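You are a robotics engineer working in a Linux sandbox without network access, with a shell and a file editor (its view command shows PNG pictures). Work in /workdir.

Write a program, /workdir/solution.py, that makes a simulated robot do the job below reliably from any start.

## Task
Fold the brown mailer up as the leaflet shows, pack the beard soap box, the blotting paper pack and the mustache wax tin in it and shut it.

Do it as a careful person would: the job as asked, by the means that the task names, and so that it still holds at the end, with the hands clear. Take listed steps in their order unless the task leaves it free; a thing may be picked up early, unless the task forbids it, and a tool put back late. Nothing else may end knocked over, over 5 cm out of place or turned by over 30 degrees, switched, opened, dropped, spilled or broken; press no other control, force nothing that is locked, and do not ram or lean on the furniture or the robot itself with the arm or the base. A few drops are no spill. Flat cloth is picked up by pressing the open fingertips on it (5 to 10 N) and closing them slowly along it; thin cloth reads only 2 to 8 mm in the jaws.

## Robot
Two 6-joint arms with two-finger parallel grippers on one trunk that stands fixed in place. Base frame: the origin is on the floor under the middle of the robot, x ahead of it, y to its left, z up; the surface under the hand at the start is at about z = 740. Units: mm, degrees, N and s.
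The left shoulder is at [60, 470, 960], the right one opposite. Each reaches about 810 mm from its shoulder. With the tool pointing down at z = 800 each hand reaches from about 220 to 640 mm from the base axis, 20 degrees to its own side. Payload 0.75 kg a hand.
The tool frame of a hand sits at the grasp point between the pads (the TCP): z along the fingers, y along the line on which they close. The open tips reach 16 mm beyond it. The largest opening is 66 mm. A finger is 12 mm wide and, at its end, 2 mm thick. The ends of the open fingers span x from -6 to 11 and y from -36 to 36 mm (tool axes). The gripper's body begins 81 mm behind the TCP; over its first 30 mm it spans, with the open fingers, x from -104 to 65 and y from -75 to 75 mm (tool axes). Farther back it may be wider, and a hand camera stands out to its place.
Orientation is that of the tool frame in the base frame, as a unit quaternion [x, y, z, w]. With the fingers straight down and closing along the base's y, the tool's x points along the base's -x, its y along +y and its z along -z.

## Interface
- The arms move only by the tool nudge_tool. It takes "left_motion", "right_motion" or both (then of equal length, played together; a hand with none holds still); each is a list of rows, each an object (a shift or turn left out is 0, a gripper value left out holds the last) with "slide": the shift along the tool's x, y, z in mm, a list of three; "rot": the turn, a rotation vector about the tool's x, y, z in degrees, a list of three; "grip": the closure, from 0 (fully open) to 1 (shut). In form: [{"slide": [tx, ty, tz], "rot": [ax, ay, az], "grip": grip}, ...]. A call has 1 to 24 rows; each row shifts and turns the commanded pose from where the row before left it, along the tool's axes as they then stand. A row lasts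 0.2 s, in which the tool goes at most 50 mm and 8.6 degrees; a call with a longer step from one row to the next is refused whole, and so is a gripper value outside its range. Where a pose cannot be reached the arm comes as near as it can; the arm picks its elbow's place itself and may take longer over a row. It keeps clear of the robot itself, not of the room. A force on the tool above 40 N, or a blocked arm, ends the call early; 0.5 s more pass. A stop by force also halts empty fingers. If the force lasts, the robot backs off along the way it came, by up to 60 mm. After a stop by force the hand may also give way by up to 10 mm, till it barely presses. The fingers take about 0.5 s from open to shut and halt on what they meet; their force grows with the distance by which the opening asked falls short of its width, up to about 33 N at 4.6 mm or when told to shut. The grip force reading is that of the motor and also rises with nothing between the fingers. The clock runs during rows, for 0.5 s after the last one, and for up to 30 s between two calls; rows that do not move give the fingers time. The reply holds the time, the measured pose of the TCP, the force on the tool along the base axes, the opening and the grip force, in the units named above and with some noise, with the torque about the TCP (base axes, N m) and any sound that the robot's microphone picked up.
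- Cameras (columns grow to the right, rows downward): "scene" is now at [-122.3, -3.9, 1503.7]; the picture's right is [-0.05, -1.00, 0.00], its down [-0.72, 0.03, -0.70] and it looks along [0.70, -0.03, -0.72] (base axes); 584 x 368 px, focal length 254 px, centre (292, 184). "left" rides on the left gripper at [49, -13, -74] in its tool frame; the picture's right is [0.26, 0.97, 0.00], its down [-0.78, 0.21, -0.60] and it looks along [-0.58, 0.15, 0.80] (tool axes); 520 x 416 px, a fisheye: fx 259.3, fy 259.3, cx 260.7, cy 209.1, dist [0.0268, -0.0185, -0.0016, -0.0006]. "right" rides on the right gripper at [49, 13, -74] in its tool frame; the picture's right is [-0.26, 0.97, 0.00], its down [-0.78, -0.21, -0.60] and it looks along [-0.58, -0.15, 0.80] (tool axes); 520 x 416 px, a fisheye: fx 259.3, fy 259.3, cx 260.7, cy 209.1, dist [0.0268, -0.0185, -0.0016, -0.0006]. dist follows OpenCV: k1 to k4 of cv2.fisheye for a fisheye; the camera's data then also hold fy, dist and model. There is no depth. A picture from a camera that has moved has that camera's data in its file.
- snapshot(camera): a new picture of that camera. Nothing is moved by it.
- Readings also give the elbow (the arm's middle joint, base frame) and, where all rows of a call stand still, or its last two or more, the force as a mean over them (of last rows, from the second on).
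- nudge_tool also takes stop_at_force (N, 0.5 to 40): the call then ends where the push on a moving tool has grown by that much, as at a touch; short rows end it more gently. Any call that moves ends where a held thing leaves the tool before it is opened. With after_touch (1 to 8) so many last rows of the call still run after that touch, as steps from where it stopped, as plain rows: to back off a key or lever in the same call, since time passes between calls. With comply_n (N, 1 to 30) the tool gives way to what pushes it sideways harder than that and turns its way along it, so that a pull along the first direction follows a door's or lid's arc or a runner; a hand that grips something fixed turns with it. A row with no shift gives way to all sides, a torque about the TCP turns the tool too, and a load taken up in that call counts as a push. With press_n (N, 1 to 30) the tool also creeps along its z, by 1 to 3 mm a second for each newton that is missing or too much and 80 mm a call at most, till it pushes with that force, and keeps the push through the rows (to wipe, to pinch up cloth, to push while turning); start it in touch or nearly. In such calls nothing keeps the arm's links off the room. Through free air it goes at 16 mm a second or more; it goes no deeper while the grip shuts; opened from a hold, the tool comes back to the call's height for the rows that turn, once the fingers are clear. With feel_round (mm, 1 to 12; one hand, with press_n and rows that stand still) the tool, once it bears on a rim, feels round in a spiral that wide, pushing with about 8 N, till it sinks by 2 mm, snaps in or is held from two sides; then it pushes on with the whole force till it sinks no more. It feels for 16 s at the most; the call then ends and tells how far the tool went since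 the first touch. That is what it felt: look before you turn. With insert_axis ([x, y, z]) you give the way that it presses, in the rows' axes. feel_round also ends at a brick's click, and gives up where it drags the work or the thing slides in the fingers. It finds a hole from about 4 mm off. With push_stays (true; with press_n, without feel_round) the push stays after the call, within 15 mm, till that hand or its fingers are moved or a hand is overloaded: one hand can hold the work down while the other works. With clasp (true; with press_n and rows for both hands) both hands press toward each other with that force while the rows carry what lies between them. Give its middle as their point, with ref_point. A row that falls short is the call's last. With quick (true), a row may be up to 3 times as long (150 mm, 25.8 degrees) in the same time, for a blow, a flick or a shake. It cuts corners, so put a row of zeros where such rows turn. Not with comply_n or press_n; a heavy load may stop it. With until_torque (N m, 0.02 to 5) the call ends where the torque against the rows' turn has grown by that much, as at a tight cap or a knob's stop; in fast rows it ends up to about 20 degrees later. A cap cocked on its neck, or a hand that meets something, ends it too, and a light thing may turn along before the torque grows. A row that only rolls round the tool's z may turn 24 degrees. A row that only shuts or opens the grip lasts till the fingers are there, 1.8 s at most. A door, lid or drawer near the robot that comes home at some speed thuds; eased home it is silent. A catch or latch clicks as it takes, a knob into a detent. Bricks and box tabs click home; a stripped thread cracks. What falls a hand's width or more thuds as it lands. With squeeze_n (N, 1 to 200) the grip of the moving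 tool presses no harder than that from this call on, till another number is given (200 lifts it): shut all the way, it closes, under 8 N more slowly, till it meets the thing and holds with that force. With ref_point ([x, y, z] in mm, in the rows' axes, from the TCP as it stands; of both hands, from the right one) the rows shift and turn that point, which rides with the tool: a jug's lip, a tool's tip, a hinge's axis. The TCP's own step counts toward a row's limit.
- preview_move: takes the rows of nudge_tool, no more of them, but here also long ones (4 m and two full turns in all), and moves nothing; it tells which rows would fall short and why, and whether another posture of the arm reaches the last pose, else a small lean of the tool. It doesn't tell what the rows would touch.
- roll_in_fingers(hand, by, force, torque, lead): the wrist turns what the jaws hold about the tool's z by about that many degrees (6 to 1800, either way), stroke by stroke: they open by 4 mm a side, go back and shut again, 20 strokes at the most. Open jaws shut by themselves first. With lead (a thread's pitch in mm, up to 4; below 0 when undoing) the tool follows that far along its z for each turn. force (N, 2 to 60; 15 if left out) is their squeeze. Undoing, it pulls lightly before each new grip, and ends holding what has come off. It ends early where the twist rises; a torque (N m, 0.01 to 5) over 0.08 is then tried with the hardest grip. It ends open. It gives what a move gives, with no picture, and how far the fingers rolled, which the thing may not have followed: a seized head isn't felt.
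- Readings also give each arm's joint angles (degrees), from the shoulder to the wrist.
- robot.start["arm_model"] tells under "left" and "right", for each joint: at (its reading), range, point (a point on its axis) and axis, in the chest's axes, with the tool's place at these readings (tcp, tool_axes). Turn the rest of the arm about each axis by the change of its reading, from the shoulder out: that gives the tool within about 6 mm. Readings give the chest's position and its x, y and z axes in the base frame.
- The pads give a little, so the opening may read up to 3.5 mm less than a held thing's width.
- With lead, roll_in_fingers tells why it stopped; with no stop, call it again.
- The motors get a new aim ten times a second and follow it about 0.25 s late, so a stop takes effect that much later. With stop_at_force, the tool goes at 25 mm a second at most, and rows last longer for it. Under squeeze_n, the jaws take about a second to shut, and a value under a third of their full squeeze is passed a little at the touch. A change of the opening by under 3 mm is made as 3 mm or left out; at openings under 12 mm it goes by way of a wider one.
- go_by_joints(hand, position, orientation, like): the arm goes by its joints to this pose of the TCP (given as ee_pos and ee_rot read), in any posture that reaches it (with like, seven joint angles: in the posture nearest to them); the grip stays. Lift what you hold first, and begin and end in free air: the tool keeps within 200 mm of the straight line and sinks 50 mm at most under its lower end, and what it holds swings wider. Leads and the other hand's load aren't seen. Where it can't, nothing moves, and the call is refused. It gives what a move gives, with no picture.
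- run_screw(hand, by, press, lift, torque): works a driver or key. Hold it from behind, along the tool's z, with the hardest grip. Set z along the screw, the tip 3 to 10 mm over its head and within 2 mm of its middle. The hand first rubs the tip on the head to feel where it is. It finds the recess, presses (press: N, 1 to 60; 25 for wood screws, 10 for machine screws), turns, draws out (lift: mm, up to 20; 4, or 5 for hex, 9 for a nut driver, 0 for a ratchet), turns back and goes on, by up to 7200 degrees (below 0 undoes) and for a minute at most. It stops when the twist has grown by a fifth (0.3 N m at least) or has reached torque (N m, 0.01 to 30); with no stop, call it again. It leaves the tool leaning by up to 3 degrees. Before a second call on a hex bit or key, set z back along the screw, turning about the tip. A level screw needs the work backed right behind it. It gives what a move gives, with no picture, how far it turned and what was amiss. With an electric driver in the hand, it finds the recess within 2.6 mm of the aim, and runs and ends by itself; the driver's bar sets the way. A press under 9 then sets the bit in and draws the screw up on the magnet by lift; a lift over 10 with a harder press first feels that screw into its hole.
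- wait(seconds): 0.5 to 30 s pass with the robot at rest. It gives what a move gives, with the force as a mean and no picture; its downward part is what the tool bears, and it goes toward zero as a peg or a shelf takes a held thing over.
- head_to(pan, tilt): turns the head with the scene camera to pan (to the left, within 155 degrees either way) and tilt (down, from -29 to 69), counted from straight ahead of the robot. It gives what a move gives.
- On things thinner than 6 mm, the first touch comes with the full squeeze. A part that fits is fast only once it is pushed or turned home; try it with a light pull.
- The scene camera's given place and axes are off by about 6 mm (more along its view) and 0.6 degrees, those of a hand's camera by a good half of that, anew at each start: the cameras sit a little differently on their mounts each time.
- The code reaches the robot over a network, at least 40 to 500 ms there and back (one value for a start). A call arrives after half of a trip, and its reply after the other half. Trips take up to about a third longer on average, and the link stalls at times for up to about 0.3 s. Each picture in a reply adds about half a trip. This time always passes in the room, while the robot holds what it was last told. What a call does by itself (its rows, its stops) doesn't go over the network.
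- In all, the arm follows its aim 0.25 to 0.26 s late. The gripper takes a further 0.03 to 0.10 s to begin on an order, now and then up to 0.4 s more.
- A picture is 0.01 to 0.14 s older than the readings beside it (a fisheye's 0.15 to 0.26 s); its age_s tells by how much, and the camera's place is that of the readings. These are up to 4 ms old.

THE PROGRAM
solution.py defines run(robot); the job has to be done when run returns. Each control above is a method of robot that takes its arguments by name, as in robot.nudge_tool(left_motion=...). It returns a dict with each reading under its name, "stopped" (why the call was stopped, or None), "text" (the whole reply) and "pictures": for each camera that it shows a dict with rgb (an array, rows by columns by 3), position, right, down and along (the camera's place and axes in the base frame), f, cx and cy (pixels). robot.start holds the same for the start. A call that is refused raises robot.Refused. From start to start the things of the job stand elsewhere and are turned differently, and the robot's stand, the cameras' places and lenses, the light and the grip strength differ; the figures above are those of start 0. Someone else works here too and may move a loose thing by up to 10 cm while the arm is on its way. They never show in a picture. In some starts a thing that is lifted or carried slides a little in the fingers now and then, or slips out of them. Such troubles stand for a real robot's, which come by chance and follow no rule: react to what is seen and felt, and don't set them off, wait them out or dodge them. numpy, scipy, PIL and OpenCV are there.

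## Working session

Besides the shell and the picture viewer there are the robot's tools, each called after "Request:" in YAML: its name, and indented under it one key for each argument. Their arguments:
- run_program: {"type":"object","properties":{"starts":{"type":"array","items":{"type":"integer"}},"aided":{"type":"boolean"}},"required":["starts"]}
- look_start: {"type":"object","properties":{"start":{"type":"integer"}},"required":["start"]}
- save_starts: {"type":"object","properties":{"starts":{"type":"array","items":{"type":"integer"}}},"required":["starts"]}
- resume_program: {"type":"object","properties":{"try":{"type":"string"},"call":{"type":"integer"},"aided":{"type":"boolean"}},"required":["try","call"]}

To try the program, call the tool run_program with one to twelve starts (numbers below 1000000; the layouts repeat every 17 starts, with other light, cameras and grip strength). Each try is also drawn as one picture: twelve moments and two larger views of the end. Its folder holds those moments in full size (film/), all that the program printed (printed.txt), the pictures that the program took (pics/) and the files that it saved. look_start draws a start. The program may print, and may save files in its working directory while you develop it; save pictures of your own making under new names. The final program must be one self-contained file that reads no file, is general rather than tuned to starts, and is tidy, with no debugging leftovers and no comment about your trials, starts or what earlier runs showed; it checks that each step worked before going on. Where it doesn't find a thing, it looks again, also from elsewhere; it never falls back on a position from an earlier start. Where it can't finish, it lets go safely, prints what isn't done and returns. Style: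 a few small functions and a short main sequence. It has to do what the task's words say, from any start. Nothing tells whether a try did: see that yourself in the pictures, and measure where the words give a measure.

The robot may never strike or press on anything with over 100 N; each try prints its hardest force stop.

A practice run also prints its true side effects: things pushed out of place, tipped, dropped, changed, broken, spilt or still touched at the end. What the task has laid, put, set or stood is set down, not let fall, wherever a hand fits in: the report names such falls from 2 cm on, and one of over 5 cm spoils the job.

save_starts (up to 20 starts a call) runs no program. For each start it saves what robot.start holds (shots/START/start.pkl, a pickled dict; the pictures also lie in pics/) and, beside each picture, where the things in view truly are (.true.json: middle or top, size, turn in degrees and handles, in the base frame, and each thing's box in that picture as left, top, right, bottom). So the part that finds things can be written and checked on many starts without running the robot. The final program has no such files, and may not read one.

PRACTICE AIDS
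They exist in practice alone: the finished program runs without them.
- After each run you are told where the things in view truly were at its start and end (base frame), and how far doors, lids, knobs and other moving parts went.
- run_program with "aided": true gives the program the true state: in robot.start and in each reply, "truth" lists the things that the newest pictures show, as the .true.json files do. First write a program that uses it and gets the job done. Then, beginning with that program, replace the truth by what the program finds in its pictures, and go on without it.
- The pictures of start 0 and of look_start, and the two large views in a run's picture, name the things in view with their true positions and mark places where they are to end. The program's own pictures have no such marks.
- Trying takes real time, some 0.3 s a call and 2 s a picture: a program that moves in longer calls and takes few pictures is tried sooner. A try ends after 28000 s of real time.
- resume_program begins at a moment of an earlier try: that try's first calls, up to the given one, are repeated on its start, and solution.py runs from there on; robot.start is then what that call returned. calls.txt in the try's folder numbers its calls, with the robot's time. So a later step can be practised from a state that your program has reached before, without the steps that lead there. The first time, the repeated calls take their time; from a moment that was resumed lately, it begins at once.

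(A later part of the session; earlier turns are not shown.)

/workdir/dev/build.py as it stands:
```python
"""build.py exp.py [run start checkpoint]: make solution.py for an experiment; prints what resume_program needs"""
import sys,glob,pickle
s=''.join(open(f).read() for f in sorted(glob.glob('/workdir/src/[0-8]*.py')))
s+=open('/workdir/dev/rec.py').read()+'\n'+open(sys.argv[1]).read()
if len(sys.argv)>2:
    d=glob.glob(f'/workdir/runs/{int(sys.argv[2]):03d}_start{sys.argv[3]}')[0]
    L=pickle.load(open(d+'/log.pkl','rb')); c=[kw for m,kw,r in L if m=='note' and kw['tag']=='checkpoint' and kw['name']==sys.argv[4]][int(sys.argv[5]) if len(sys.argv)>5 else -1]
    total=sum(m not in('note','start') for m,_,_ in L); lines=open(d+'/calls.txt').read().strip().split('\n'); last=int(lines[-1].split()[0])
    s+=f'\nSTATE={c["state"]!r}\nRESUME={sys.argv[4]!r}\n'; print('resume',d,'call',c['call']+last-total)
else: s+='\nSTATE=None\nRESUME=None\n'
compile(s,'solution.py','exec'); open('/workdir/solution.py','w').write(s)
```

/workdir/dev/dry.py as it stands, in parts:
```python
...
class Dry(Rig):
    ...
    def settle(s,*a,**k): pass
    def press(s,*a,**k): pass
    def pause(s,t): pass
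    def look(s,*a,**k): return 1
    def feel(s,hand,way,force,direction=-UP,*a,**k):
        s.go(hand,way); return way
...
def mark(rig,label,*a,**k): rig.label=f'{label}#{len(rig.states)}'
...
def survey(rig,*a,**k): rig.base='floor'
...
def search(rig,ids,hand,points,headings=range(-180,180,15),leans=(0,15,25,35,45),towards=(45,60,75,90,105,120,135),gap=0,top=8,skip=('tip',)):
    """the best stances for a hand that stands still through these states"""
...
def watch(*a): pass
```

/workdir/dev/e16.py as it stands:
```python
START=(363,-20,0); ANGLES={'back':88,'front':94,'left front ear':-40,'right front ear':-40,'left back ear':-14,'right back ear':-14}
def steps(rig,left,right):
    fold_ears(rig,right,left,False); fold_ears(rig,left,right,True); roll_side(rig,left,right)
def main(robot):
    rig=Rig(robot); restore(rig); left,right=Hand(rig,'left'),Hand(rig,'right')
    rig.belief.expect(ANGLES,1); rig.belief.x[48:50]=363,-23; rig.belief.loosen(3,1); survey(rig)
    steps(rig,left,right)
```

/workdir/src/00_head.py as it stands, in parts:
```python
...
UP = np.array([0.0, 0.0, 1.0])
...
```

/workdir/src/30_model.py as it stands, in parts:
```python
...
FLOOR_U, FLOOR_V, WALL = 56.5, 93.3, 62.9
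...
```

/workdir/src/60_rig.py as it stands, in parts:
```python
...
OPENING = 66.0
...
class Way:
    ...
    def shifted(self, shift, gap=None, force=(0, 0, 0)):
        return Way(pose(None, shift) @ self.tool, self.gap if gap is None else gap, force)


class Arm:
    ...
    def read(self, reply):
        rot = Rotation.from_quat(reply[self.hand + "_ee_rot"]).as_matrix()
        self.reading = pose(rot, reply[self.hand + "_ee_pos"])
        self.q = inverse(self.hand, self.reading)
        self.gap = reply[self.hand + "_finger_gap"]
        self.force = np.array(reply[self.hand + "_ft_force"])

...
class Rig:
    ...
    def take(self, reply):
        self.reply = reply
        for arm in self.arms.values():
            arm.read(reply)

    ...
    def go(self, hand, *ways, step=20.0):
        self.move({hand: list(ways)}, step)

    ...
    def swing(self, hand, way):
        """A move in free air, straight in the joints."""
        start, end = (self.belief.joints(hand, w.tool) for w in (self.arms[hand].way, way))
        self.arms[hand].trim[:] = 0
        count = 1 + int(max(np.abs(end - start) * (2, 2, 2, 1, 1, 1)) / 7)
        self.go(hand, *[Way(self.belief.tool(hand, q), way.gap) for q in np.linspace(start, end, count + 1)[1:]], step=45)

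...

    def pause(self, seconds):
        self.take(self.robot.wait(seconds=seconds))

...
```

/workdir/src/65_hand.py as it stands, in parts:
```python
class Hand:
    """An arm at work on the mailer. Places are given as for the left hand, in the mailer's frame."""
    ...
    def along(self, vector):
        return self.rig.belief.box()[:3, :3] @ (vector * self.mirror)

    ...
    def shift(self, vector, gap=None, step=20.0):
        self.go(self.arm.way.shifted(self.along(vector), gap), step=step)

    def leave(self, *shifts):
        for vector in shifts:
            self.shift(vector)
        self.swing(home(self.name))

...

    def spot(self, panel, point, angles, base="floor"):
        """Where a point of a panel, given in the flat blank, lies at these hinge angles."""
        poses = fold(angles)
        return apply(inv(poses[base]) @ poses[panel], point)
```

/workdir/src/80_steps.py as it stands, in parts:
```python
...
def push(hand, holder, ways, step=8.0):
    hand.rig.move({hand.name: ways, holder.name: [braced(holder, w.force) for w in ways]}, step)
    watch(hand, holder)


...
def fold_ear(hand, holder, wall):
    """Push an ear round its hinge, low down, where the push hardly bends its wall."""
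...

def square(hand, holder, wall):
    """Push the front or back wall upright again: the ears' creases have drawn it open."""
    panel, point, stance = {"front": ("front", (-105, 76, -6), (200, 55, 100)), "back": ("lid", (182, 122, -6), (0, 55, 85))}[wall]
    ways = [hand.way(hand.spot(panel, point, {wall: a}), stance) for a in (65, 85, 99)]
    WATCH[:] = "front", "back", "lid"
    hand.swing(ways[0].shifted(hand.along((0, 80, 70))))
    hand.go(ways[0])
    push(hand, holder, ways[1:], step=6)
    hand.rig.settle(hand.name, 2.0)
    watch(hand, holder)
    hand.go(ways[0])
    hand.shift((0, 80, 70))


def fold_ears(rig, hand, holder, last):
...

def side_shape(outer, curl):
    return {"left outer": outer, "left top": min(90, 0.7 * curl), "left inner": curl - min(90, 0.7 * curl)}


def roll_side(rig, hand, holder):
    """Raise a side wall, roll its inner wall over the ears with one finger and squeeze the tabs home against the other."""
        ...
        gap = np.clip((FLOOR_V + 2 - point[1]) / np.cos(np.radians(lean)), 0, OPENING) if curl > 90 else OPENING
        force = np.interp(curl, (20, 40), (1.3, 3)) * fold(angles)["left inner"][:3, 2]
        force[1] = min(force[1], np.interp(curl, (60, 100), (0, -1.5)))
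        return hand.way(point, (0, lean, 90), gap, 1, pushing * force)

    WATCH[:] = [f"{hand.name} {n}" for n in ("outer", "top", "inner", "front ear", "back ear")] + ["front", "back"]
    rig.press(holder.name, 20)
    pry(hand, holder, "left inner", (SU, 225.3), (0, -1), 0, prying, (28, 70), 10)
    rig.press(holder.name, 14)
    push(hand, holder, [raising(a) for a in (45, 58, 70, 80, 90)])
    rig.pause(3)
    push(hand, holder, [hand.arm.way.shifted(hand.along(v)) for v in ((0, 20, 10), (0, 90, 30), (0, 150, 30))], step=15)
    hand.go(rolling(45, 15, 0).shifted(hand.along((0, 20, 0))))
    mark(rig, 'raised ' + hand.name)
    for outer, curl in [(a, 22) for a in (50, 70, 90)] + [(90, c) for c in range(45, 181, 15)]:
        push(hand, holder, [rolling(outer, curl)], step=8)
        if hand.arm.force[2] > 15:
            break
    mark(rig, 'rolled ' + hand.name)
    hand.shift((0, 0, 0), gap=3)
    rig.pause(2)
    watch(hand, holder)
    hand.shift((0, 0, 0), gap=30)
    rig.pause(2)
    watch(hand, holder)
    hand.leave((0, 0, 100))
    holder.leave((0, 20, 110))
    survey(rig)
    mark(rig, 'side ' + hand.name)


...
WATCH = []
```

```bash
cd /workdir; sed -i 's/for a in (65, 85, 99)\]/for a in (65, 85, 96)]/' src/80_steps.py; cat > /tmp/s.py <<'E'
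exec(open('/workdir/dev/dry.py').read()); exec(open('/workdir/dev/e16.py').read())
rig=Dry((362,5,0),{**ANGLES,'right front ear':92,'right back ear':92}); left,right=Hand(rig,'left'),Hand(rig,'right')
fold_ears(rig,left,right,True); n=len(rig.states); roll_side(rig,left,right)
E=[i for i,s in enumerate(rig.states) if s['end'] and len(s['moving'])==2]
ids=[i for i in E if i>n][-10::3]+[max((i for i in E if i<n),key=lambda i:rig.states[i]['angles'][k]) for k in('front','back','left front ear','left back ear')]
for i in ids: rig.states[i]['angles']['front']=min(rig.states[i]['angles']['front'],94); rig.states[i]['angles']['back']=min(rig.states[i]['angles']['back'],94)
search(rig,ids,'right',[(-10,25),(-5,35),(-18,25),(-10,15)],headings=(-30,0,15,30,45,60,90,-90,-60),leans=(25,32,40),towards=(85,100,115),top=14)
E
time python3 /tmp/s.py
```

```text
0.6 4 (-18, 25) (30, 25, 100) rail/right front ear@634
0.5 13 (-18, 25) (30, 25, 85) eye/right back ear@634
0.5 12 (-18, 25) (15, 25, 85) eye/right back ear@634
0.5 12 (-18, 25) (-60, 25, 85) rail/right back ear@634
0.5 10 (-10, 15) (-30, 32, 85) rail/right back ear@634
0.5 5 (-10, 25) (30, 25, 100) rail/right front ear@634
0.5 5 (-18, 25) (60, 25, 100) rail/right front ear@634
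0.3 14 (-10, 15) (0, 25, 85) rail/other+25@640
0.3 6 (-10, 25) (60, 25, 100) rail/right front ear@634
0.3 4 (-18, 25) (15, 25, 100) rail/other+25@646
0.2 5 (-10, 25) (-90, 25, 100) rail/right wing@215
0.2 1 (-10, 15) (0, 25, 115) rail/right front ear@634
0.1 10 (-10, 25) (60, 32, 85) f+/right front ear@634
0.0 14 (-10, 25) (45, 25, 85) rail/lid@215
real	0m7.962s
user	0m7.519s
sys	0m0.220s
```

```bash
cd /workdir; python3 - <<'E'
s=open('src/60_rig.py').read()
s=s.replace('''    def pause(self, seconds):''','''    def grip(self, hand, gap):
        """Move the fingers alone. Returns the opening that they reach."""
        arm = self.arms[hand]
        arm.way = arm.way.shifted(0 * UP, gap, arm.way.force)
        self.take(self.robot.nudge_tool(**{hand + "_motion": [{"grip": 1 - gap / OPENING}]}))
        return arm.gap

    def pause(self, seconds):''')
open('src/60_rig.py','w').write(s)
s=open('src/65_hand.py').read()
s=s.replace('''    def spot(''','''    def clamp(self, force=10.0):
        """Take the standing front wall between the fingers and bear down through it."""
        way = self.way(np.array([-FLOOR_U, 28, 33]), (-90, 20, 90), 44)
        self.swing(way.shifted(80 * UP))
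        self.go(way)
        self.rig.settle(self.name, 1.5)
        self.rig.grip(self.name, 0)
        self.rig.press(self.name, force)

    def unclamp(self):
        self.shift((0, 0, 0))
        self.rig.grip(self.name, 44)
        self.leave((0, 15, 80))

    def spot(''')
open('src/65_hand.py','w').write(s)
s=open('dev/dry.py').read()
s=s.replace("    def pause(s,t): pass\n","    def pause(s,t): pass\n    def grip(s,hand,gap): s.go(hand,s.arms[hand].way.shifted(0*UP,gap)); return gap\n")
open('dev/dry.py','w').write(s)
s=open('src/80_steps.py').read()
a=s.index('def square('); b=s.index('def side_shape')
s=s[:a]+'''def square_back(hand, holder):
    """Push the back wall upright again by its lid's wing: the ears' creases have drawn it open."""
    ways = [hand.way(hand.spot("lid", (182, 122, -6), {"back": a}), (0, 55, 85)) for a in (65, 85, 97)]
    WATCH[:] = "front", "back", "lid"
    hand.swing(ways[0].shifted(hand.along((0, 80, 70))))
    hand.go(ways[0])
    push(hand, holder, ways[1:], step=6)
    hand.rig.settle(hand.name, 2.0)
    watch(hand, holder)
    hand.go(ways[0])
    hand.shift((0, 80, 70))


def fold_ears(rig, hand, holder, last):
    holder.clamp()
    survey(rig)
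    fold_ear(hand, holder, "back")
    if last:
        square_back(hand, holder)
    fold_ear(hand, holder, "front")
    hand.leave()
    if not last:
        holder.unclamp()
    survey(rig)
    mark(rig, 'ears ' + hand.name)


'''+s[b:]
s=s.replace('''    hand.leave((0, 0, 100))
    holder.leave((0, 20, 110))
''','''    hand.leave((0, 0, 100))
    holder.unclamp()
''').replace("hand.shift((0, 0, 0), gap=3)","rig.grip(hand.name, 3)").replace("hand.shift((0, 0, 0), gap=30)","rig.grip(hand.name, 45)")
s=s.replace('''    rig.press(holder.name, 14)
''','')
open('src/80_steps.py','w').write(s)
E
cat > dev/de <<'E'
#!/bin/bash
/workdir/dev/dd "$@" | sed 's/[lr]:\(tip\|f\)[+-]\/\([LR]\(front ear\|back ear\|inner\|top\|outer\)\|front\) [0-9]*@[0-9]*,\? \?//g' | grep -v '^ *$'
E
chmod +x dev/de; sed -i 's/True); roll_side(rig,left,right)/True); roll_side(rig,left,right); left.clamp(); survey(rig); roll_side(rig,right,left)/' dev/e16.py; dev/de dev/e16.py; python3 dev/build.py dev/e16.py 34 15 back
```

```text
 [0-375] l: reach 467 j2 36 roll 0..19 bend 35..81 twist 26..139 r: reach 445 j2 47 roll 0..124 bend 38..81 twist -63..120
ears right#376 [376-772] l: reach 471 j2 48 roll -0..128 bend 34..81 twist -59..163 r: reach 435 j2 32 roll 0..22 bend 32..80 twist 28..134
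     l:tip+/Lwing 0@573, l:f+/Lwing 0@574, l:tip-/Lwing 0@574, l:f-/Lwing 0@575, 
ears left#773 [773-879] l: reach 457 j2 30 roll 0..7 bend 37..80 twist -143..22 r: reach 425 j2 32 roll 22..22 bend 32..32 twist 127..127
pry left inner#880 [880-922] l: reach 526 j2 38 roll 4..11 bend 45..67 twist -149..-126 r: reach 425 j2 32 roll 22..22 bend 32..32 twist 127..127
     l:f+/other+25 -4@893, r:eye/other+25 -4@893, 
raised left#923 [923-960] l: reach 496 j2 42 roll -0..11 bend 45..56 twist -148..-126 r: reach 425 j2 32 roll 22..22 bend 32..32 twist 127..127
     l:f+/other+25 2@948, r:eye/other+25 -11@953, l:rail/other+25 -11@952, 
rolled left#961 [961-1080] l: reach 509 j2 42 roll -0..-0 bend 56..81 twist -126..26 r: reach 425 j2 32 roll 0..22 bend 32..81 twist 26..132
     l:rail/other+25 -9@963, r:eye/other+25 -11@964
side left#1081 [1081-1252] l: reach 467 j2 36 roll 0..19 bend 35..80 twist 28..139 r: reach 429 j2 27 roll 0..8 bend 34..80 twist -149..22
pry left inner#1253 [1253-1295] l: reach 458 j2 36 roll 19..19 bend 35..35 twist 133..133 r: reach 494 j2 31 roll 4..12 bend 44..62 twist -155..-129
     l:eye/other+25 -5@1266, r:f-/other+25 -5@1266, 
raised right#1296 [1296-1333] l: reach 458 j2 36 roll 19..19 bend 35..35 twist 133..133 r: reach 464 j2 37 roll 0..12 bend 42..52 twist -154..-129
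     l:eye/other+25 -13@1325, r:f-/other+25 1@1321, r:rail/other+25 -13@1325, 
rolled right#1334 [1334-1455] l: reach 458 j2 36 roll 0..19 bend 35..81 twist 26..137 r: reach 478 j2 37 roll 0..0 bend 51..81 twist -129..26
     l:eye/other+25 -11@1338, r:rail/other+25 -11@1338
resume /workdir/runs/034_start15 call 293
```

```bash
cd /workdir; sed -i 's/np.array(\[-FLOOR_U, 28, 33\])/np.array([-FLOOR_U, 36, 33])/' src/65_hand.py; dev/de dev/e16.py | grep -v reach; python3 dev/build.py dev/e16.py 34 15 back
```

```text
     l:tip+/Lwing 0@574, l:f+/Lwing 0@575, l:tip-/Lwing 0@575, l:f-/Lwing 0@576, 
     l:f+/other+25 3@894, r:eye/other+25 3@894, 
     l:rail/other+25 -4@952, r:eye/other+25 -4@952, 
     l:rail/other+25 -2@964, r:eye/other+25 -4@965
     l:eye/other+25 3@1264, r:f-/other+25 3@1264, 
     l:eye/other+25 -6@1323, r:rail/other+25 -6@1323, 
     l:eye/other+25 -3@1336, r:rail/other+25 -3@1336
resume /workdir/runs/034_start15 call 293
```

Request:
resume_program:
  try: "034_start15"
  call: 293
  aided: true

```text
start 15: the program ran to its end; ended at 865 s after 184 calls; force stops 0; side effects: worder box front is still touched; worder box right side is still touched; worder box right inner is still touched; picture: runs/035_start15/film.png
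truly, at the start (base frame, mm): brown mailer middle [318.0, -7.0, 741.0], turned -86.0 degrees; beard soap box middle [407.0, 363.0, 750.0], turned -117.0 degrees; brown mailer inside top [322.0, -7.0, 743.0], turned -86.0 degrees; blotting paper pack middle [553.0, 312.0, 749.0], turned 105.0 degrees; mustache wax tin middle [384.0, -289.0, 749.0], turned -163.0 degrees; brown mailer left inner wall middle [305.0, 186.0, 741.0], turned to 0.0 degrees (shut 90.0, open 0.0); brown mailer left wall top middle [307.0, 152.0, 741.0], turned to 0.0 degrees (shut 90.0, open 0.0); brown mailer right front ear middle [239.0, -128.0, 741.0], turned to -0.0 degrees (shut 90.0, open 0.0); brown mailer right outer wall middle [326.0, -132.0, 741.0], turned to -0.0 degrees (shut 90.0, open 0.0); brown mailer left back ear middle [397.0, 113.0, 741.0], turned to 0.0 degrees (shut 90.0, open 0.0); brown mailer front wall middle [230.0, -13.0, 741.0], turned to 0.0 degrees (shut 90.0, open 0.0); brown mailer left outer wall middle [309.0, 117.0, 741.0], turned to -0.0 degrees (shut 90.0, open 0.0); brown mailer right wall top middle [328.0, -167.0, 741.0], turned to 0.0 degrees (shut 90.0, open 0.0); brown mailer right inner wall middle [331.0, -201.0, 741.0], turned to 0.0 degrees (shut 90.0, open 0.0); brown mailer right back ear middle [412.0, -116.0, 741.0], turned to 0.0 degrees (shut 90.0, open 0.0); brown mailer left lid wing middle [485.0, 109.0, 741.0], turned to 0.0 degrees (shut 90.0, open 0.0)
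truly, at the end (base frame, mm): brown mailer middle [365.0, -29.0, 741.0], turned -90.0 degrees; beard soap box middle [407.0, 363.0, 750.0], turned -117.0 degrees; brown mailer inside top [369.0, -29.0, 743.0], turned -90.0 degrees; mustache wax tin middle [373.0, -285.0, 749.0], turned -153.0 degrees; brown mailer right inner wall middle [365.0, -109.0, 781.0], turned to 131.9 degrees (shut 90.0, open 0.0); brown mailer right outer wall middle [365.0, -122.0, 773.0], turned to 90.4 degrees (shut 90.0, open 0.0); brown mailer right front ear middle [334.0, -119.0, 772.0], turned to 90.0 degrees (shut 90.0, open 0.0); brown mailer right wall top middle [365.0, -120.0, 808.0], turned to 30.6 degrees (shut 90.0, open 0.0); brown mailer front wall middle [309.0, -29.0, 773.0], turned to 89.8 degrees (shut 90.0, open 0.0); brown mailer right back ear middle [399.0, -119.0, 773.0], turned to 90.0 degrees (shut 90.0, open 0.0); brown mailer left front ear middle [334.0, 62.0, 772.0], turned to 88.5 degrees (shut 90.0, open 0.0); brown mailer left inner wall middle [365.0, 83.0, 807.0], turned to 76.4 degrees (shut 90.0, open 0.0); brown mailer left outer wall middle [365.0, 87.0, 764.0], turned to 45.4 degrees (shut 90.0, open 0.0); brown mailer left back ear middle [399.0, 62.0, 773.0], turned to 88.8 degrees (shut 90.0, open 0.0); brown mailer back wall middle [424.0, -29.0, 773.0], turned to 85.9 degrees (shut 90.0, open 0.0); brown mailer left wall top middle [365.0, 109.0, 790.0], turned to 31.0 degrees (shut 90.0, open 0.0)
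truly, parts that move: brown mailer left inner wall turns from 90 (shut) to 0 (open) degrees: 0 at the start, -0.1 to 138.8 on the way, 76.4 at the end; brown mailer left wall top turns from 90 (shut) to 0 (open) degrees: 0 at the start, -1 to 58.6 on the way, 31 at the end; brown mailer right front ear turns from 90 (shut) to 0 (open) degrees: -0 at the start, -72.7 to 165.2 on the way, 90 at the end; brown mailer right outer wall turns from 90 (shut) to 0 (open) degrees: -0 at the start, -0.1 to 90.5 on the way, 90.4 at the end; brown mailer left back ear turns from 90 (shut) to 0 (open) degrees: 0 at the start, -31.4 to 156.1 on the way, 88.8 at the end; brown mailer front wall turns from 90 (shut) to 0 (open) degrees: 0 at the start, 0 to 159.4 on the way, 89.8 at the end; brown mailer left outer wall turns from 90 (shut) to 0 (open) degrees: -0 at the start, -0 to 90.5 on the way, 45.4 at the end; brown mailer right wall top turns from 90 (shut) to 0 (open) degrees: 0 at the start, -1.6 to 30.6 on the way, 30.6 at the end
```

```bash
cd /workdir; dev/ss
```

```text
/workdir/runs/035_start15
[0] shares 0.96
[1] shares 0.88
[1] 151 78 | want [32 57 20] off [ 3.4  0.2 -0.9] gap 0 F [-2  2  2] [ 0  2 12]
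[1] 152 78 | want [32 57 20] off [ 4.2 -0.2 -0.8] gap 0 F [-1  2  1] [ 0  2 12]
[1] 89 78 | want [ 19 104  21] off [ 1.3 -0.1 -1.1] gap 0 F [-2  1  3] [ 0  1 10]
[1] 165 90 | want [-32  57  20] off [-1.8 -2.1 -3.2] gap 0 F [-1  2  1] [-1  3 11]
[1] 165 90 | want [-32  57  20] off [-1.8 -2.9 -3.3] gap 0 F [0 1 0] [-1  2 11]
[1] 97 90 | want [-19 104  21] off [ 0.5 -0.4 -2. ] gap 0 F [ 2 -1 -2] [ 0  0 11]
[2] shares 0.5
[3] T ears right LfrontE -40 RfrontE 97 RbackE 89 | box 367 -26 741 1 0 bel [363.9 -24.    0. ] F [3 0 0] [ 1  0 -1]
[4] shares 0.86
[4] 155 76 | want [32 57 20] off [2.7 0.2 0.9] gap 0 F [-2  2  2] [2 2 9]
[4] 156 76 | want [32 57 20] off [ 3.4 -0.1  1.1] gap 0 F [-1  2  2] [2 2 9]
[4] 92 76 | want [ 19 104  21] off [ 1.1  0.9 -0.7] gap 0 F [-2  2  1] [1 2 9]
[4] 90 92 2 | want [ 47 122 125] off [1.6 1.5 0.3] gap 0 F [ 3 -2 -1] [2 3 8]
[4] 90 92 2 | want [ 47 122 125] off [0.8 0.2 0.1] gap 0 F [-2  2  1] [1 2 9]
[4] 152 90 | want [-32  57  20] off [-2.4 -0.7 -1. ] gap 0 F [0 2 2] [-1 -1 10]
[4] 152 90 | want [-32  57  20] off [-1.9 -1.3 -1. ] gap 0 F [0 2 2] [ 0 -2 10]
[4] 89 90 | want [-19 104  21] off [-1.2  1.3 -2.1] gap 0 F [ 2 -2 -3] [ 1  0 12]
[5] shares 0.56
[6] T ears left front 90 back 89 LfrontE 89 LbackE 91 RfrontE 97 RbackE 89 | box 362 -32 742 -1 0 bel [363.4 -24.2   0. ] F [ 1  1 -2] [ 2  1 11]
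[7] 0 0 -0 89 91 90 89 | want [ -8 192   3] off [-1.3 -2.7  0.3] gap 66 F [-1 13  2] [ 0 -6 19]
[7] -0 15 36 89 91 90 89 | want [ -8 182  46] off [ -1.9 -14.1   8.6] gap 66 F [2 4 0] [ 0 -8 19]
[7] -0 14 38 89 91 90 89 | want [ -8 182  46] off [ -2.2 -16.2  10.2] gap 66 F [1 4 0] [ 0 -6 20]
[7] 0 -1 16 89 91 90 89 | want [ -8 197  17] off [-2.6  1.8 -0.4] gap 66 F [ 1 -1  1] [ 0  0 20]
[7] 0 -1 16 89 91 90 89 | want [ -8 192   3] off [-1.6 -7.4  1.7] gap 66 F [ 2 10  4] [ 1 -7 21]
[7] 41 10 33 89 91 92 89 | want [ -8 129  96] off [ -6.9 -10.6   3.2] gap 66 F [-2  2  0] [ 1 -3 19]
[7] 41 10 33 89 91 92 89 | want [ -8 129  96] off [ -6.5 -11.    3.4] gap 66 F [-1  3  1] [ 1 -4 19]
[8] T pry left inner front 92 back 89 Louter 41 Ltop 10 Linner 33 LfrontE 89 LbackE 91 RfrontE 97 RbackE 89 | box 361 -33 743 -1 2 bel [361.9 -29.5  -0.8] F [-1  3  1] [ 1 -4 19]
[8] 90 10 32 90 91 90 - | want [ -8  43 110] off [-3.7 -0.9  2.3] gap 26 F [-2  5  0] [ 0 -1 20]
[8] - 1 18 89 - 90 88 | want [ -8 193 140] off [-1.6  0.8  0.8] gap 25 F [ 3 -2  0] [ 2  1 20]
[9] T raised left front 90 back 88 Louter 49 Linner 18 LfrontE 89 RfrontE 97 RbackE 89 | box 361 -33 742 -1 0 bel [361.9 -29.5  -0.8] F [1 0 1] [ 2  0 21]
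[9] 52 4 24 89 91 90 88 | want [ -8 186  95] off [-1.4 -1.9  1.7] gap 66 F [-2  2  1] [ 0  0 21]
[9] 71 3 22 89 91 90 88 | want [ -8 148 109] off [-2.3 -1.3  0.5] gap 66 F [-1  3  0] [ 0  0 20]
[9] 90 4 22 90 91 90 88 | want [ -8 107 110] off [-2.3 -1.1  0.6] gap 66 F [-2  3 -1] [ 1  0 20]
[9] 90 12 36 90 91 90 88 | want [-8 90 98] off [-1.9 -1.6  0.4] gap 66 F [-1  3  2] [ 0 -1 19]
[9] 90 14 49 90 91 90 88 | want [-8 83 87] off [-2.  -0.8  0. ] gap 66 F [-3  4  1] [ 1 -2 19]
[9] 90 15 64 90 91 90 88 | want [-8 77 75] off [-2.8  0.5 -0.2] gap 66 F [-1  2  3] [ 0  0 20]
[9] 90 14 81 90 91 90 88 | want [-8 75 62] off [-2.2  1.4 -1.1] gap 66 F [-1  3  2] [ 1  0 19]
[9] 90 12 97 90 91 90 88 | want [-8 69 51] off [-2.9 -0.3 -0.7] gap 53 F [-2  2  2] [ 1 -2 18]
[9] 90 10 114 90 91 90 88 | want [-8 71 39] off [-4.6  0.  -1.7] gap 50 F [1 0 2] [ 1 -1 19]
[9] 87 9 128 89 90 90 88 | want [-8 74 29] off [-4.1 -0.  -1.1] gap 42 F [ 1 -1  2] [ 1 -1 19]
[9] 90 8 139 90 90 90 88 | want [-8 79 22] off [-3.6 -1.2  0.2] gap 34 F [ 1 -1  1] [ 0  0 19]
[9] 90 24 135 90 90 90 88 | want [-8 84 19] off [-3.6 -2.1  1.6] gap 24 F [-3  3  1] [ 0 -1 19]
[9] 90 48 126 90 90 90 88 | want [-8 90 18] off [-3.6 -2.6  1.4] gap 13 F [-1  3  0] [ 1  0 20]
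[10] T rolled left front 90 back 88 Louter 90 Ltop 49 Linner 125 LfrontE 90 LbackE 90 RfrontE 97 RbackE 89 | box 361 -33 742 -1 0 bel [361.9 -29.5  -0.8] F [-1  3  0] [ 1  0 20]
[10] 90 59 121 90 90 90 88 | want [-8 90 18] off [-3.  -1.   1.2] gap 8 F [-3  5  3] [ 0 -1 19]
[10] 89 43 112 89 90 90 88 | want [-8 90 18] off [-3.4 -3.2  1.8] gap 45 F [-1  0  2] [ 0 -1 19]
[11] shares 0.81
[12] T side left Ltop 31 Linner 76 RfrontE 97 RbackE 89 | box 361 -29 741 0 0 bel [363.  -28.6  -0.6] F [ 2 -1  0] [3 2 0]
[13] shares 0.87
[14] 0 1 -0 97 89 90 86 | want [ -8 192   8] off [ 0.2 -2.9 -2.3] gap 66 F [ 0 13  0] [ 0  9 19]
[14] 0 -2 11 97 89 90 - | want [ -8 182  50] off [ -6.9 -23.5   5.2] gap 66 F [ 0  0 -2] [ 0  7 17]
[14] 0 -2 11 97 89 90 - | want [ -8 182  50] off [ -5.9 -24.5   6.7] gap 66 F [ 1  0 -2] [-1  7 16]
[14] 0 -2 11 97 89 90 86 | want [ -8 197  21] off [-1.7  0.5 -3.2] gap 66 F [-1  0  2] [ 1  0 17]
[14] 0 -0 12 97 89 90 86 | want [ -8 192   7] off [ 0.2 -4.7 -2.2] gap 66 F [ 0 11  2] [-2 10 18]
[14] 44 10 28 97 89 91 - | want [ -8 129 100] off [ -4.6 -11.    0.4] gap 66 F [-2  4  0] [ 0  4 16]
[14] 44 10 28 97 89 91 - | want [ -8 129 100] off [ -4.  -11.7   0.7] gap 66 F [-2  2  0] [ 0  3 16]
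[15] T pry left inner front 91 Louter 45 Ltop 31 Linner 76 LfrontE 89 LbackE 89 Router 44 Rtop 10 Rinner 28 RfrontE 97 RbackE 89 | box 365 -30 743 0 1 bel [363.6 -29.1  -0.4] F [ 0  3 16] [-2 -2  0]
[15] 90 14 32 97 - 90 - | want [ -8  43 110] off [-0.7 -1.9 -1.4] gap 26 F [-2  5  0] [ 2  0 18]
[15] - 1 15 97 - 89 86 | want [ -8 193 140] off [ 0.9 -1.2  0.6] gap 26 F [ 3 -2 -1] [ 0  1 17]
[16] T raised right front 89 back 86 Louter 45 Ltop 31 Linner 76 LfrontE 89 LbackE 89 Router 49 Rinner 15 RfrontE 97 | box 365 -30 742 0 0 bel [363.6 -29.1  -0.4] F [-1  0 18] [0 0 1]
[16] 51 6 24 97 - 89 86 | want [ -8 186  95] off [ 0.4 -2.2 -0.2] gap 66 F [-1  4  3] [-1  0 15]
[16] 72 4 20 97 89 90 - | want [ -8 148 109] off [-1.  -2.2 -1.2] gap 66 F [-2  3  0] [-1  0 16]
[16] 90 6 21 97 90 89 - | want [ -8 107 110] off [-1.1 -2.1 -1.4] gap 66 F [-2  4  0] [-1  2 16]
[16] 90 15 35 97 90 90 - | want [-8 90 98] off [-1.1 -1.6 -1.9] gap 66 F [-2  3  2] [-1  1 17]
[16] 90 18 47 97 91 90 - | want [-8 83 87] off [-1.1 -1.6 -1.9] gap 66 F [-1  3  3] [ 0  0 17]
[16] 90 18 62 97 91 90 - | want [-8 77 75] off [-1.1 -0.6 -2.2] gap 66 F [-2  3  3] [ 1  0 17]
[16] 90 19 79 97 91 90 - | want [-8 75 62] off [-0.6 -0.6 -3.5] gap 66 F [-3  3  3] [-1  1 16]
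[16] 90 18 93 97 90 90 86 | want [-8 69 51] off [-1.7 -1.3 -3. ] gap 53 F [-2  2  2] [ 0  1 17]
[16] 90 16 111 97 90 90 86 | want [-8 71 39] off [-1.  -0.6 -4.4] gap 48 F [-1  0  2] [-1  0 16]
[16] 87 15 124 92 89 90 86 | want [-8 74 29] off [-1.  -0.8 -3.2] gap 43 F [0 0 2] [ 0  2 17]
[16] 90 14 136 90 90 90 86 | want [-8 79 22] off [ 0.2 -1.8 -2. ] gap 34 F [1 0 2] [ 0  2 17]
[16] ERR ['main:1143', 'steps:1139', 'roll_side:1039', 'push:834', '_move:1086', 'move:634'] Unfinished('a move was stopped: stopped in row 2 (right hand): the held thing left the tool; the commanded pose is now the measured one')
```

```bash
cd /workdir; ls; ls src dev; wc -l src/*.py dev/*.py; cat src/80_steps.py
```

```text
dev
pics
runs
shots
solution.py
src
start0
dev:
build.py
cal1.pkl
cal1.py
cal2.py
cal3.py
cal4.pkl
cal4.py
cal5.py
d.py
dd
de
dry.py
e1.py
e10.py
e11.py
e12.py
e13.py
e14.py
e15.py
e16.py
e2.py
e3.py
e4.py
e5.py
e6.py
e7.py
e8.py
e9.py
e_cal.py
fing.py
geo.py
kin.py
lib.py
lib0.py
mosaic.png
mosaic.py
moves.py
poses004.pkl
rec.py
series.py
show.py
ss
true_poses.npy
view.py

src:
00_head.py
10_kin.py
30_model.py
40_vision.py
50_belief.py
60_rig.py
65_hand.py
70_setup.py
80_steps.py
    70 src/00_head.py
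    54 src/10_kin.py
   106 src/30_model.py
   150 src/40_vision.py
   144 src/50_belief.py
   195 src/60_rig.py
    58 src/65_hand.py
    26 src/70_setup.py
   253 src/80_steps.py
    11 dev/build.py
    14 dev/cal1.py
    38 dev/cal2.py
    14 dev/cal3.py
    23 dev/cal4.py
    19 dev/cal5.py
     5 dev/d.py
   177 dev/dry.py
    14 dev/e1.py
     8 dev/e10.py
    24 dev/e11.py
     7 dev/e12.py
     6 dev/e13.py
     6 dev/e14.py
    43 dev/e15.py
     7 dev/e16.py
    22 dev/e2.py
    21 dev/e3.py
    14 dev/e4.py
     9 dev/e5.py
    19 dev/e6.py
    11 dev/e7.py
     6 dev/e8.py
    13 dev/e9.py
    40 dev/e_cal.py
    50 dev/fing.py
    31 dev/geo.py
    31 dev/kin.py
    35 dev/lib.py
    53 dev/lib0.py
    69 dev/mosaic.py
    12 dev/moves.py
    79 dev/rec.py
    15 dev/series.py
     6 dev/show.py
    20 dev/view.py
  2028 total


# ---------------------------------------------------------------- folding

BENCH = (362, 10)


def drag(rig, hands, centre):
    """Slide the mailer to a place and square it, a fingertip on each flat side wall."""
    for hand in hands:
        hand.hold((-10, 125), (180, 30, 90), 9)
    start, paths = rig.belief.box(), {hand.name: [] for hand in hands}
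    for x in np.linspace(rig.belief.x[Belief.BOX], [*centre, 0, 0, 0, 0], 6)[1:]:
        rig.belief.x[Belief.BOX] = x
        for hand in hands:
            tip = apply(hand.arm.way.tool, TIP)
            shift = apply(rig.belief.box() @ inv(start), tip) - tip
            paths[hand.name].append(hand.arm.way.shifted(shift, force=hand.arm.way.force + 4 * unit(shift) - 2 * UP))
    rig.move(paths, step=6)
    mark(rig, f'drag{centre[0]}')
    rig.belief.loosen(6, 2)
    rig.move({hand.name: [hand.arm.way.shifted(0 * UP), hand.arm.way.shifted(60 * UP)] for hand in hands})


def braced(holder, force):
    """The holding hand's waypoint, set against a push on the mailer."""
    return holder.arm.way.shifted(0 * UP, force=holder.arm.way.force[2] * UP - 0.55 * force * (1, 1, 0))


def push(hand, holder, ways, step=8.0):
    hand.rig.move({hand.name: ways, holder.name: [braced(holder, w.force) for w in ways]}, step)
    watch(hand, holder)


def force_home(hand, holder, way, limit=22.0):
    """Bear down until the fingertip is as deep as the waypoint, or presses with the limit."""
    want, normal = apply(way.tool, TIP), unit(way.force)
    for _ in range(12):
        push(hand, holder, [way], step=4)
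        short = (want - hand.arm.tip()) @ normal
        if short < 0.7 or hand.arm.force[2] > limit:
            break
        way = way.shifted(-min(short, 2.0) * UP, force=way.force)
    hand.rig.pause(6)
    watch(hand, holder)


def released(angle):
    """Where a crease comes to rest after it has been folded so far."""
    return 0.63 * angle - 7


def pry(hand, holder, panel, edge, inward, heading, shape, angles, force, base="floor"):
    """Lift a flat panel with one upright finger against its cut edge; shape(angle) gives the hinge angles.

    The first stroke holds by friction alone and leaves the edge a little up; the second gets under it."""
    rig, edge, inward = hand.rig, np.array([*edge, 0.0]), unit([*inward, 0])
    outward = np.degrees(np.arctan2(-inward[1], -inward[0]))

    def way(point, force=0.0):
        return hand.way(point, (heading, 6, outward), OPENING, finger, force * inward)

    def stage(angle, depth, force):
        point = hand.spot(panel, edge, shape(angle), base)
        return way(point + (level - min(depth, point[2] / 2)) * UP - (force == 0) * 6 * inward, force)

    def stroke(top, depth):
        hand.go(stage(0, 0, 0.1), stage(0, 0, 2), step=2)
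        push(hand, holder, [stage(0, 0, force)])
        push(hand, holder, [stage(a, depth, force if a < 30 else 0.55 * force) for a in np.linspace(0, top, 9)[1:]], step=5)
        rig.pause(3)
        watch(hand, holder)

    def find_table():
        hand.go(way(outside + 9 * UP))
        rig.feel(hand.name, way(outside + 4 * UP), 2.0)
        return hand.tip(finger)[2] + 0.4

    finger, outside = np.sign(wrap(heading - outward)), edge - 5 * inward
    hand.swing(way(outside + 60 * UP))
    hand.go(way(outside + 25 * UP))
    rig.belief.loosen(3, 1)
    rig.look(hand.name)
    level = find_table()
    stroke(angles[0], 0)
    push(hand, holder, [stage(t * angles[0], 0, 0) for t in (1, 0.6, 0.3)], step=10)
    level = find_table()
    stroke(angles[1], 10)
    mark(rig, 'pry ' + panel)


def break_back(rig, left, right):
    WATCH[:] = "back", "front"
    right.hold((88, 0), (180, 35, 90), 16)
    pry(left, right, "front", (-119.4, 25), (1, 0), -90, lambda a: {"back": a, "front": min(7, 0.4 * a)}, (23, 52), 8, "back")
    push(left, right, [left.arm.way.shifted(left.along(v)) for v in ((-20, 0, -10), (-65, 0, -50))], step=10)
    left.leave((-15, 0, 70))
    right.leave((0, 20, 90))
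    rig.belief.expect({"back": 25}, 5)
    mark(rig, 'broken')


def fold_front(rig, left, right):
    def way(angle, pushing=1):
        frame = fold({"front": angle})["front"]
        edge = left.spot("front", (-119.4, 42, -1.4), {"front": angle})
        normal, down = (frame[:3, 2], frame[:3, 0]) if angle > 90 else (np.array([1, 0, 0]), -UP)
        stance = -90, np.interp(angle, (45, 100), (6, 20)), np.interp(angle, (45, 75), (180, 100))
        return left.way(edge + 10 * down, stance, OPENING, 1, pushing * 4.5 * normal)

    WATCH[:] = "front", "back", "left front ear"
    right.hold((12, 3), (-90, 30, 60), 22, (0, 0, 110))
    survey(rig)
    pry(left, right, "front", (-119.4, 42), (1, 0), -90, lambda a: {"front": a}, (26, 45), 13)
    push(left, right, [way(a) for a in range(55, 146, 10)], step=10)
    force_home(left, right, way(153))
    push(left, right, [way(a, 0) for a in range(140, 75, -15)], step=12)
    left.leave((-15, 10, 60))
    right.leave((0, 20, 110))
    rig.belief.expect({"front": released(153)}, 4)
    rig.belief.loosen(4, 2)
    survey(rig)
    mark(rig, 'front')


def fold_back(rig, left, right):
    """Swing the lid over with a level finger under the tuck flap, then slide down it and press on the back wall."""
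    def way(angle, reach=245, pushing=1):
        angles = {"back": angle, "lid": pushing * np.interp(reach, (120, 245), (0, 7))}
        lean = min(np.interp(angle, (25, 50), (74, 80)), np.interp(reach, (170, 245), (40, 80)))
        toward = np.interp(angle, (25, 50), (14, 0)) + np.interp(reach, (105, 245), (70, 90))
        point = reach, np.interp(reach, (105, 245), (30, 60)), np.interp(reach, (170, 245), (-3.5, -10))
        force = pushing * 200 / (reach - FLOOR_U) * fold(angles)["lid"][:3, 2]
        return left.way(left.spot("lid", point, angles), (np.interp(angle, (40, 130), (95, 160)), lean, toward), force=force)

    WATCH[:] = "back", "lid", "front", "left back ear"
    right.hold((-10, 147), (180, 38, 90), 20)
    start = rig.belief.angles()["back"] - 6
    left.swing(way(start, pushing=0).shifted(left.along((0, 100, 10))))
    left.go(way(start, pushing=0))
    push(left, right, [way(a) for a in np.linspace(start, 130, 10)[1:]], step=10)
    push(left, right, [way(130, reach) for reach in (220, 195, 170, 140, 105)], step=6)
    force_home(left, right, way(151, 105))
    push(left, right, [way(131, reach, 0.3) for reach in (105, 145, 195)] + [way(a, pushing=0) for a in range(125, 75, -12)], step=10)
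    left.leave((0, 100, 0))
    right.leave((0, 30, 40))
    rig.belief.expect({"back": released(150), "lid": 0}, 4)
    rig.belief.loosen(5, 3)
    survey(rig)
    mark(rig, 'back')


EAR_STANCE = {"front": ((200, 55, 90), (200, 55, 77)), "back": ((-20, 55, 90), (0, 55, 103))}


def fold_ear(hand, holder, wall):
    """Push an ear round its hinge, low down, where the push hardly bends its wall."""
    ear, end = f"left {wall} ear", np.sign(PANELS[wall][1][0])

    def way(angle, pushing=1):
        angles = {wall: 87, ear: angle}
        point = hand.spot(ear, (75 * end, 131, -3 - 3 * abs(np.cos(np.radians(angle)))), angles)
        stance = [np.interp(angle, (60, 140), pair) for pair in zip(*EAR_STANCE[wall])]
        return hand.way(point, stance, force=pushing * 1.8 * fold(angles)[ear][:3, 2])

    WATCH[:] = f"{hand.name} {wall} ear", wall
    start = way(-10, 0).shifted(hand.along((40 * end, -10, 0)))
    hand.swing(start.shifted(hand.along((0, 80, 70))))
    hand.go(start)
    push(hand, holder, [way(a) for a in range(-10, 151, 16)], step=10)
    hand.rig.pause(5)
    watch(hand, holder)
    push(hand, holder, [way(a, 0) for a in range(135, 74, -15)], step=12)
    hand.shift((0, 90, 70))
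    hand.rig.belief.expect({f"{hand.name} {wall} ear": 88}, 8)


def square_back(hand, holder):
    """Push the back wall upright again by its lid's wing: the ears' creases have drawn it open."""
    ways = [hand.way(hand.spot("lid", (182, 122, -6), {"back": a}), (0, 55, 85)) for a in (65, 85, 97)]
    WATCH[:] = "front", "back", "lid"
    hand.swing(ways[0].shifted(hand.along((0, 80, 70))))
    hand.go(ways[0])
    push(hand, holder, ways[1:], step=6)
    hand.rig.settle(hand.name, 2.0)
    watch(hand, holder)
    hand.go(ways[0])
    hand.shift((0, 80, 70))


def fold_ears(rig, hand, holder, last):
    holder.clamp()
    survey(rig)
    fold_ear(hand, holder, "back")
    if last:
        square_back(hand, holder)
    fold_ear(hand, holder, "front")
    hand.leave()
    if not last:
        holder.unclamp()
    survey(rig)
    mark(rig, 'ears ' + hand.name)


def side_shape(outer, curl):
    return {"left outer": outer, "left top": min(90, 0.7 * curl), "left inner": curl - min(90, 0.7 * curl)}


def roll_side(rig, hand, holder):
    """Raise a side wall, roll its inner wall over the ears with one finger and squeeze the tabs home against the other."""
    def prying(angle):
        return side_shape(np.interp(angle, (0, 28, 70), (0, 5, 35)), np.interp(angle, (0, 28, 70), (0, 28, 42)))

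    def raising(outer):
        edge = hand.spot("left inner", (SU, 225.3, -1.4), side_shape(outer, 35))
        return hand.way(edge - 12 * UP, (0, 6, 90), np.interp(outer, (40, 80), (OPENING, 25)), -1, (0, -2, 0))

    def rolling(outer, curl, pushing=1):
        angles = side_shape(outer, curl)
        point = hand.spot("left inner", (SU, np.interp(curl, (13, 70), (213, 208)), -2), angles)
        lean = np.interp(curl, (150, 180), (10, 0))
        gap = np.clip((FLOOR_V + 2 - point[1]) / np.cos(np.radians(lean)), 0, OPENING) if curl > 90 else OPENING
        force = np.interp(curl, (20, 40), (1.3, 3)) * fold(angles)["left inner"][:3, 2]
        force[1] = min(force[1], np.interp(curl, (60, 100), (0, -1.5)))
        return hand.way(point, (0, lean, 90), gap, 1, pushing * force)

    WATCH[:] = [f"{hand.name} {n}" for n in ("outer", "top", "inner", "front ear", "back ear")] + ["front", "back"]
    rig.press(holder.name, 20)
    pry(hand, holder, "left inner", (SU, 225.3), (0, -1), 0, prying, (28, 70), 10)
    push(hand, holder, [raising(a) for a in (45, 58, 70, 80, 90)])
    rig.pause(3)
    push(hand, holder, [hand.arm.way.shifted(hand.along(v)) for v in ((0, 20, 10), (0, 90, 30), (0, 150, 30))], step=15)
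    hand.go(rolling(45, 15, 0).shifted(hand.along((0, 20, 0))))
    mark(rig, 'raised ' + hand.name)
    for outer, curl in [(a, 22) for a in (50, 70, 90)] + [(90, c) for c in range(45, 181, 15)]:
        push(hand, holder, [rolling(outer, curl)], step=8)
        if hand.arm.force[2] > 15:
            break
    mark(rig, 'rolled ' + hand.name)
    rig.grip(hand.name, 3)
    rig.pause(2)
    watch(hand, holder)
    rig.grip(hand.name, 45)
    rig.pause(2)
    watch(hand, holder)
    hand.leave((0, 0, 100))
    holder.unclamp()
    survey(rig)
    mark(rig, 'side ' + hand.name)


SU = -8
WATCH = []
```

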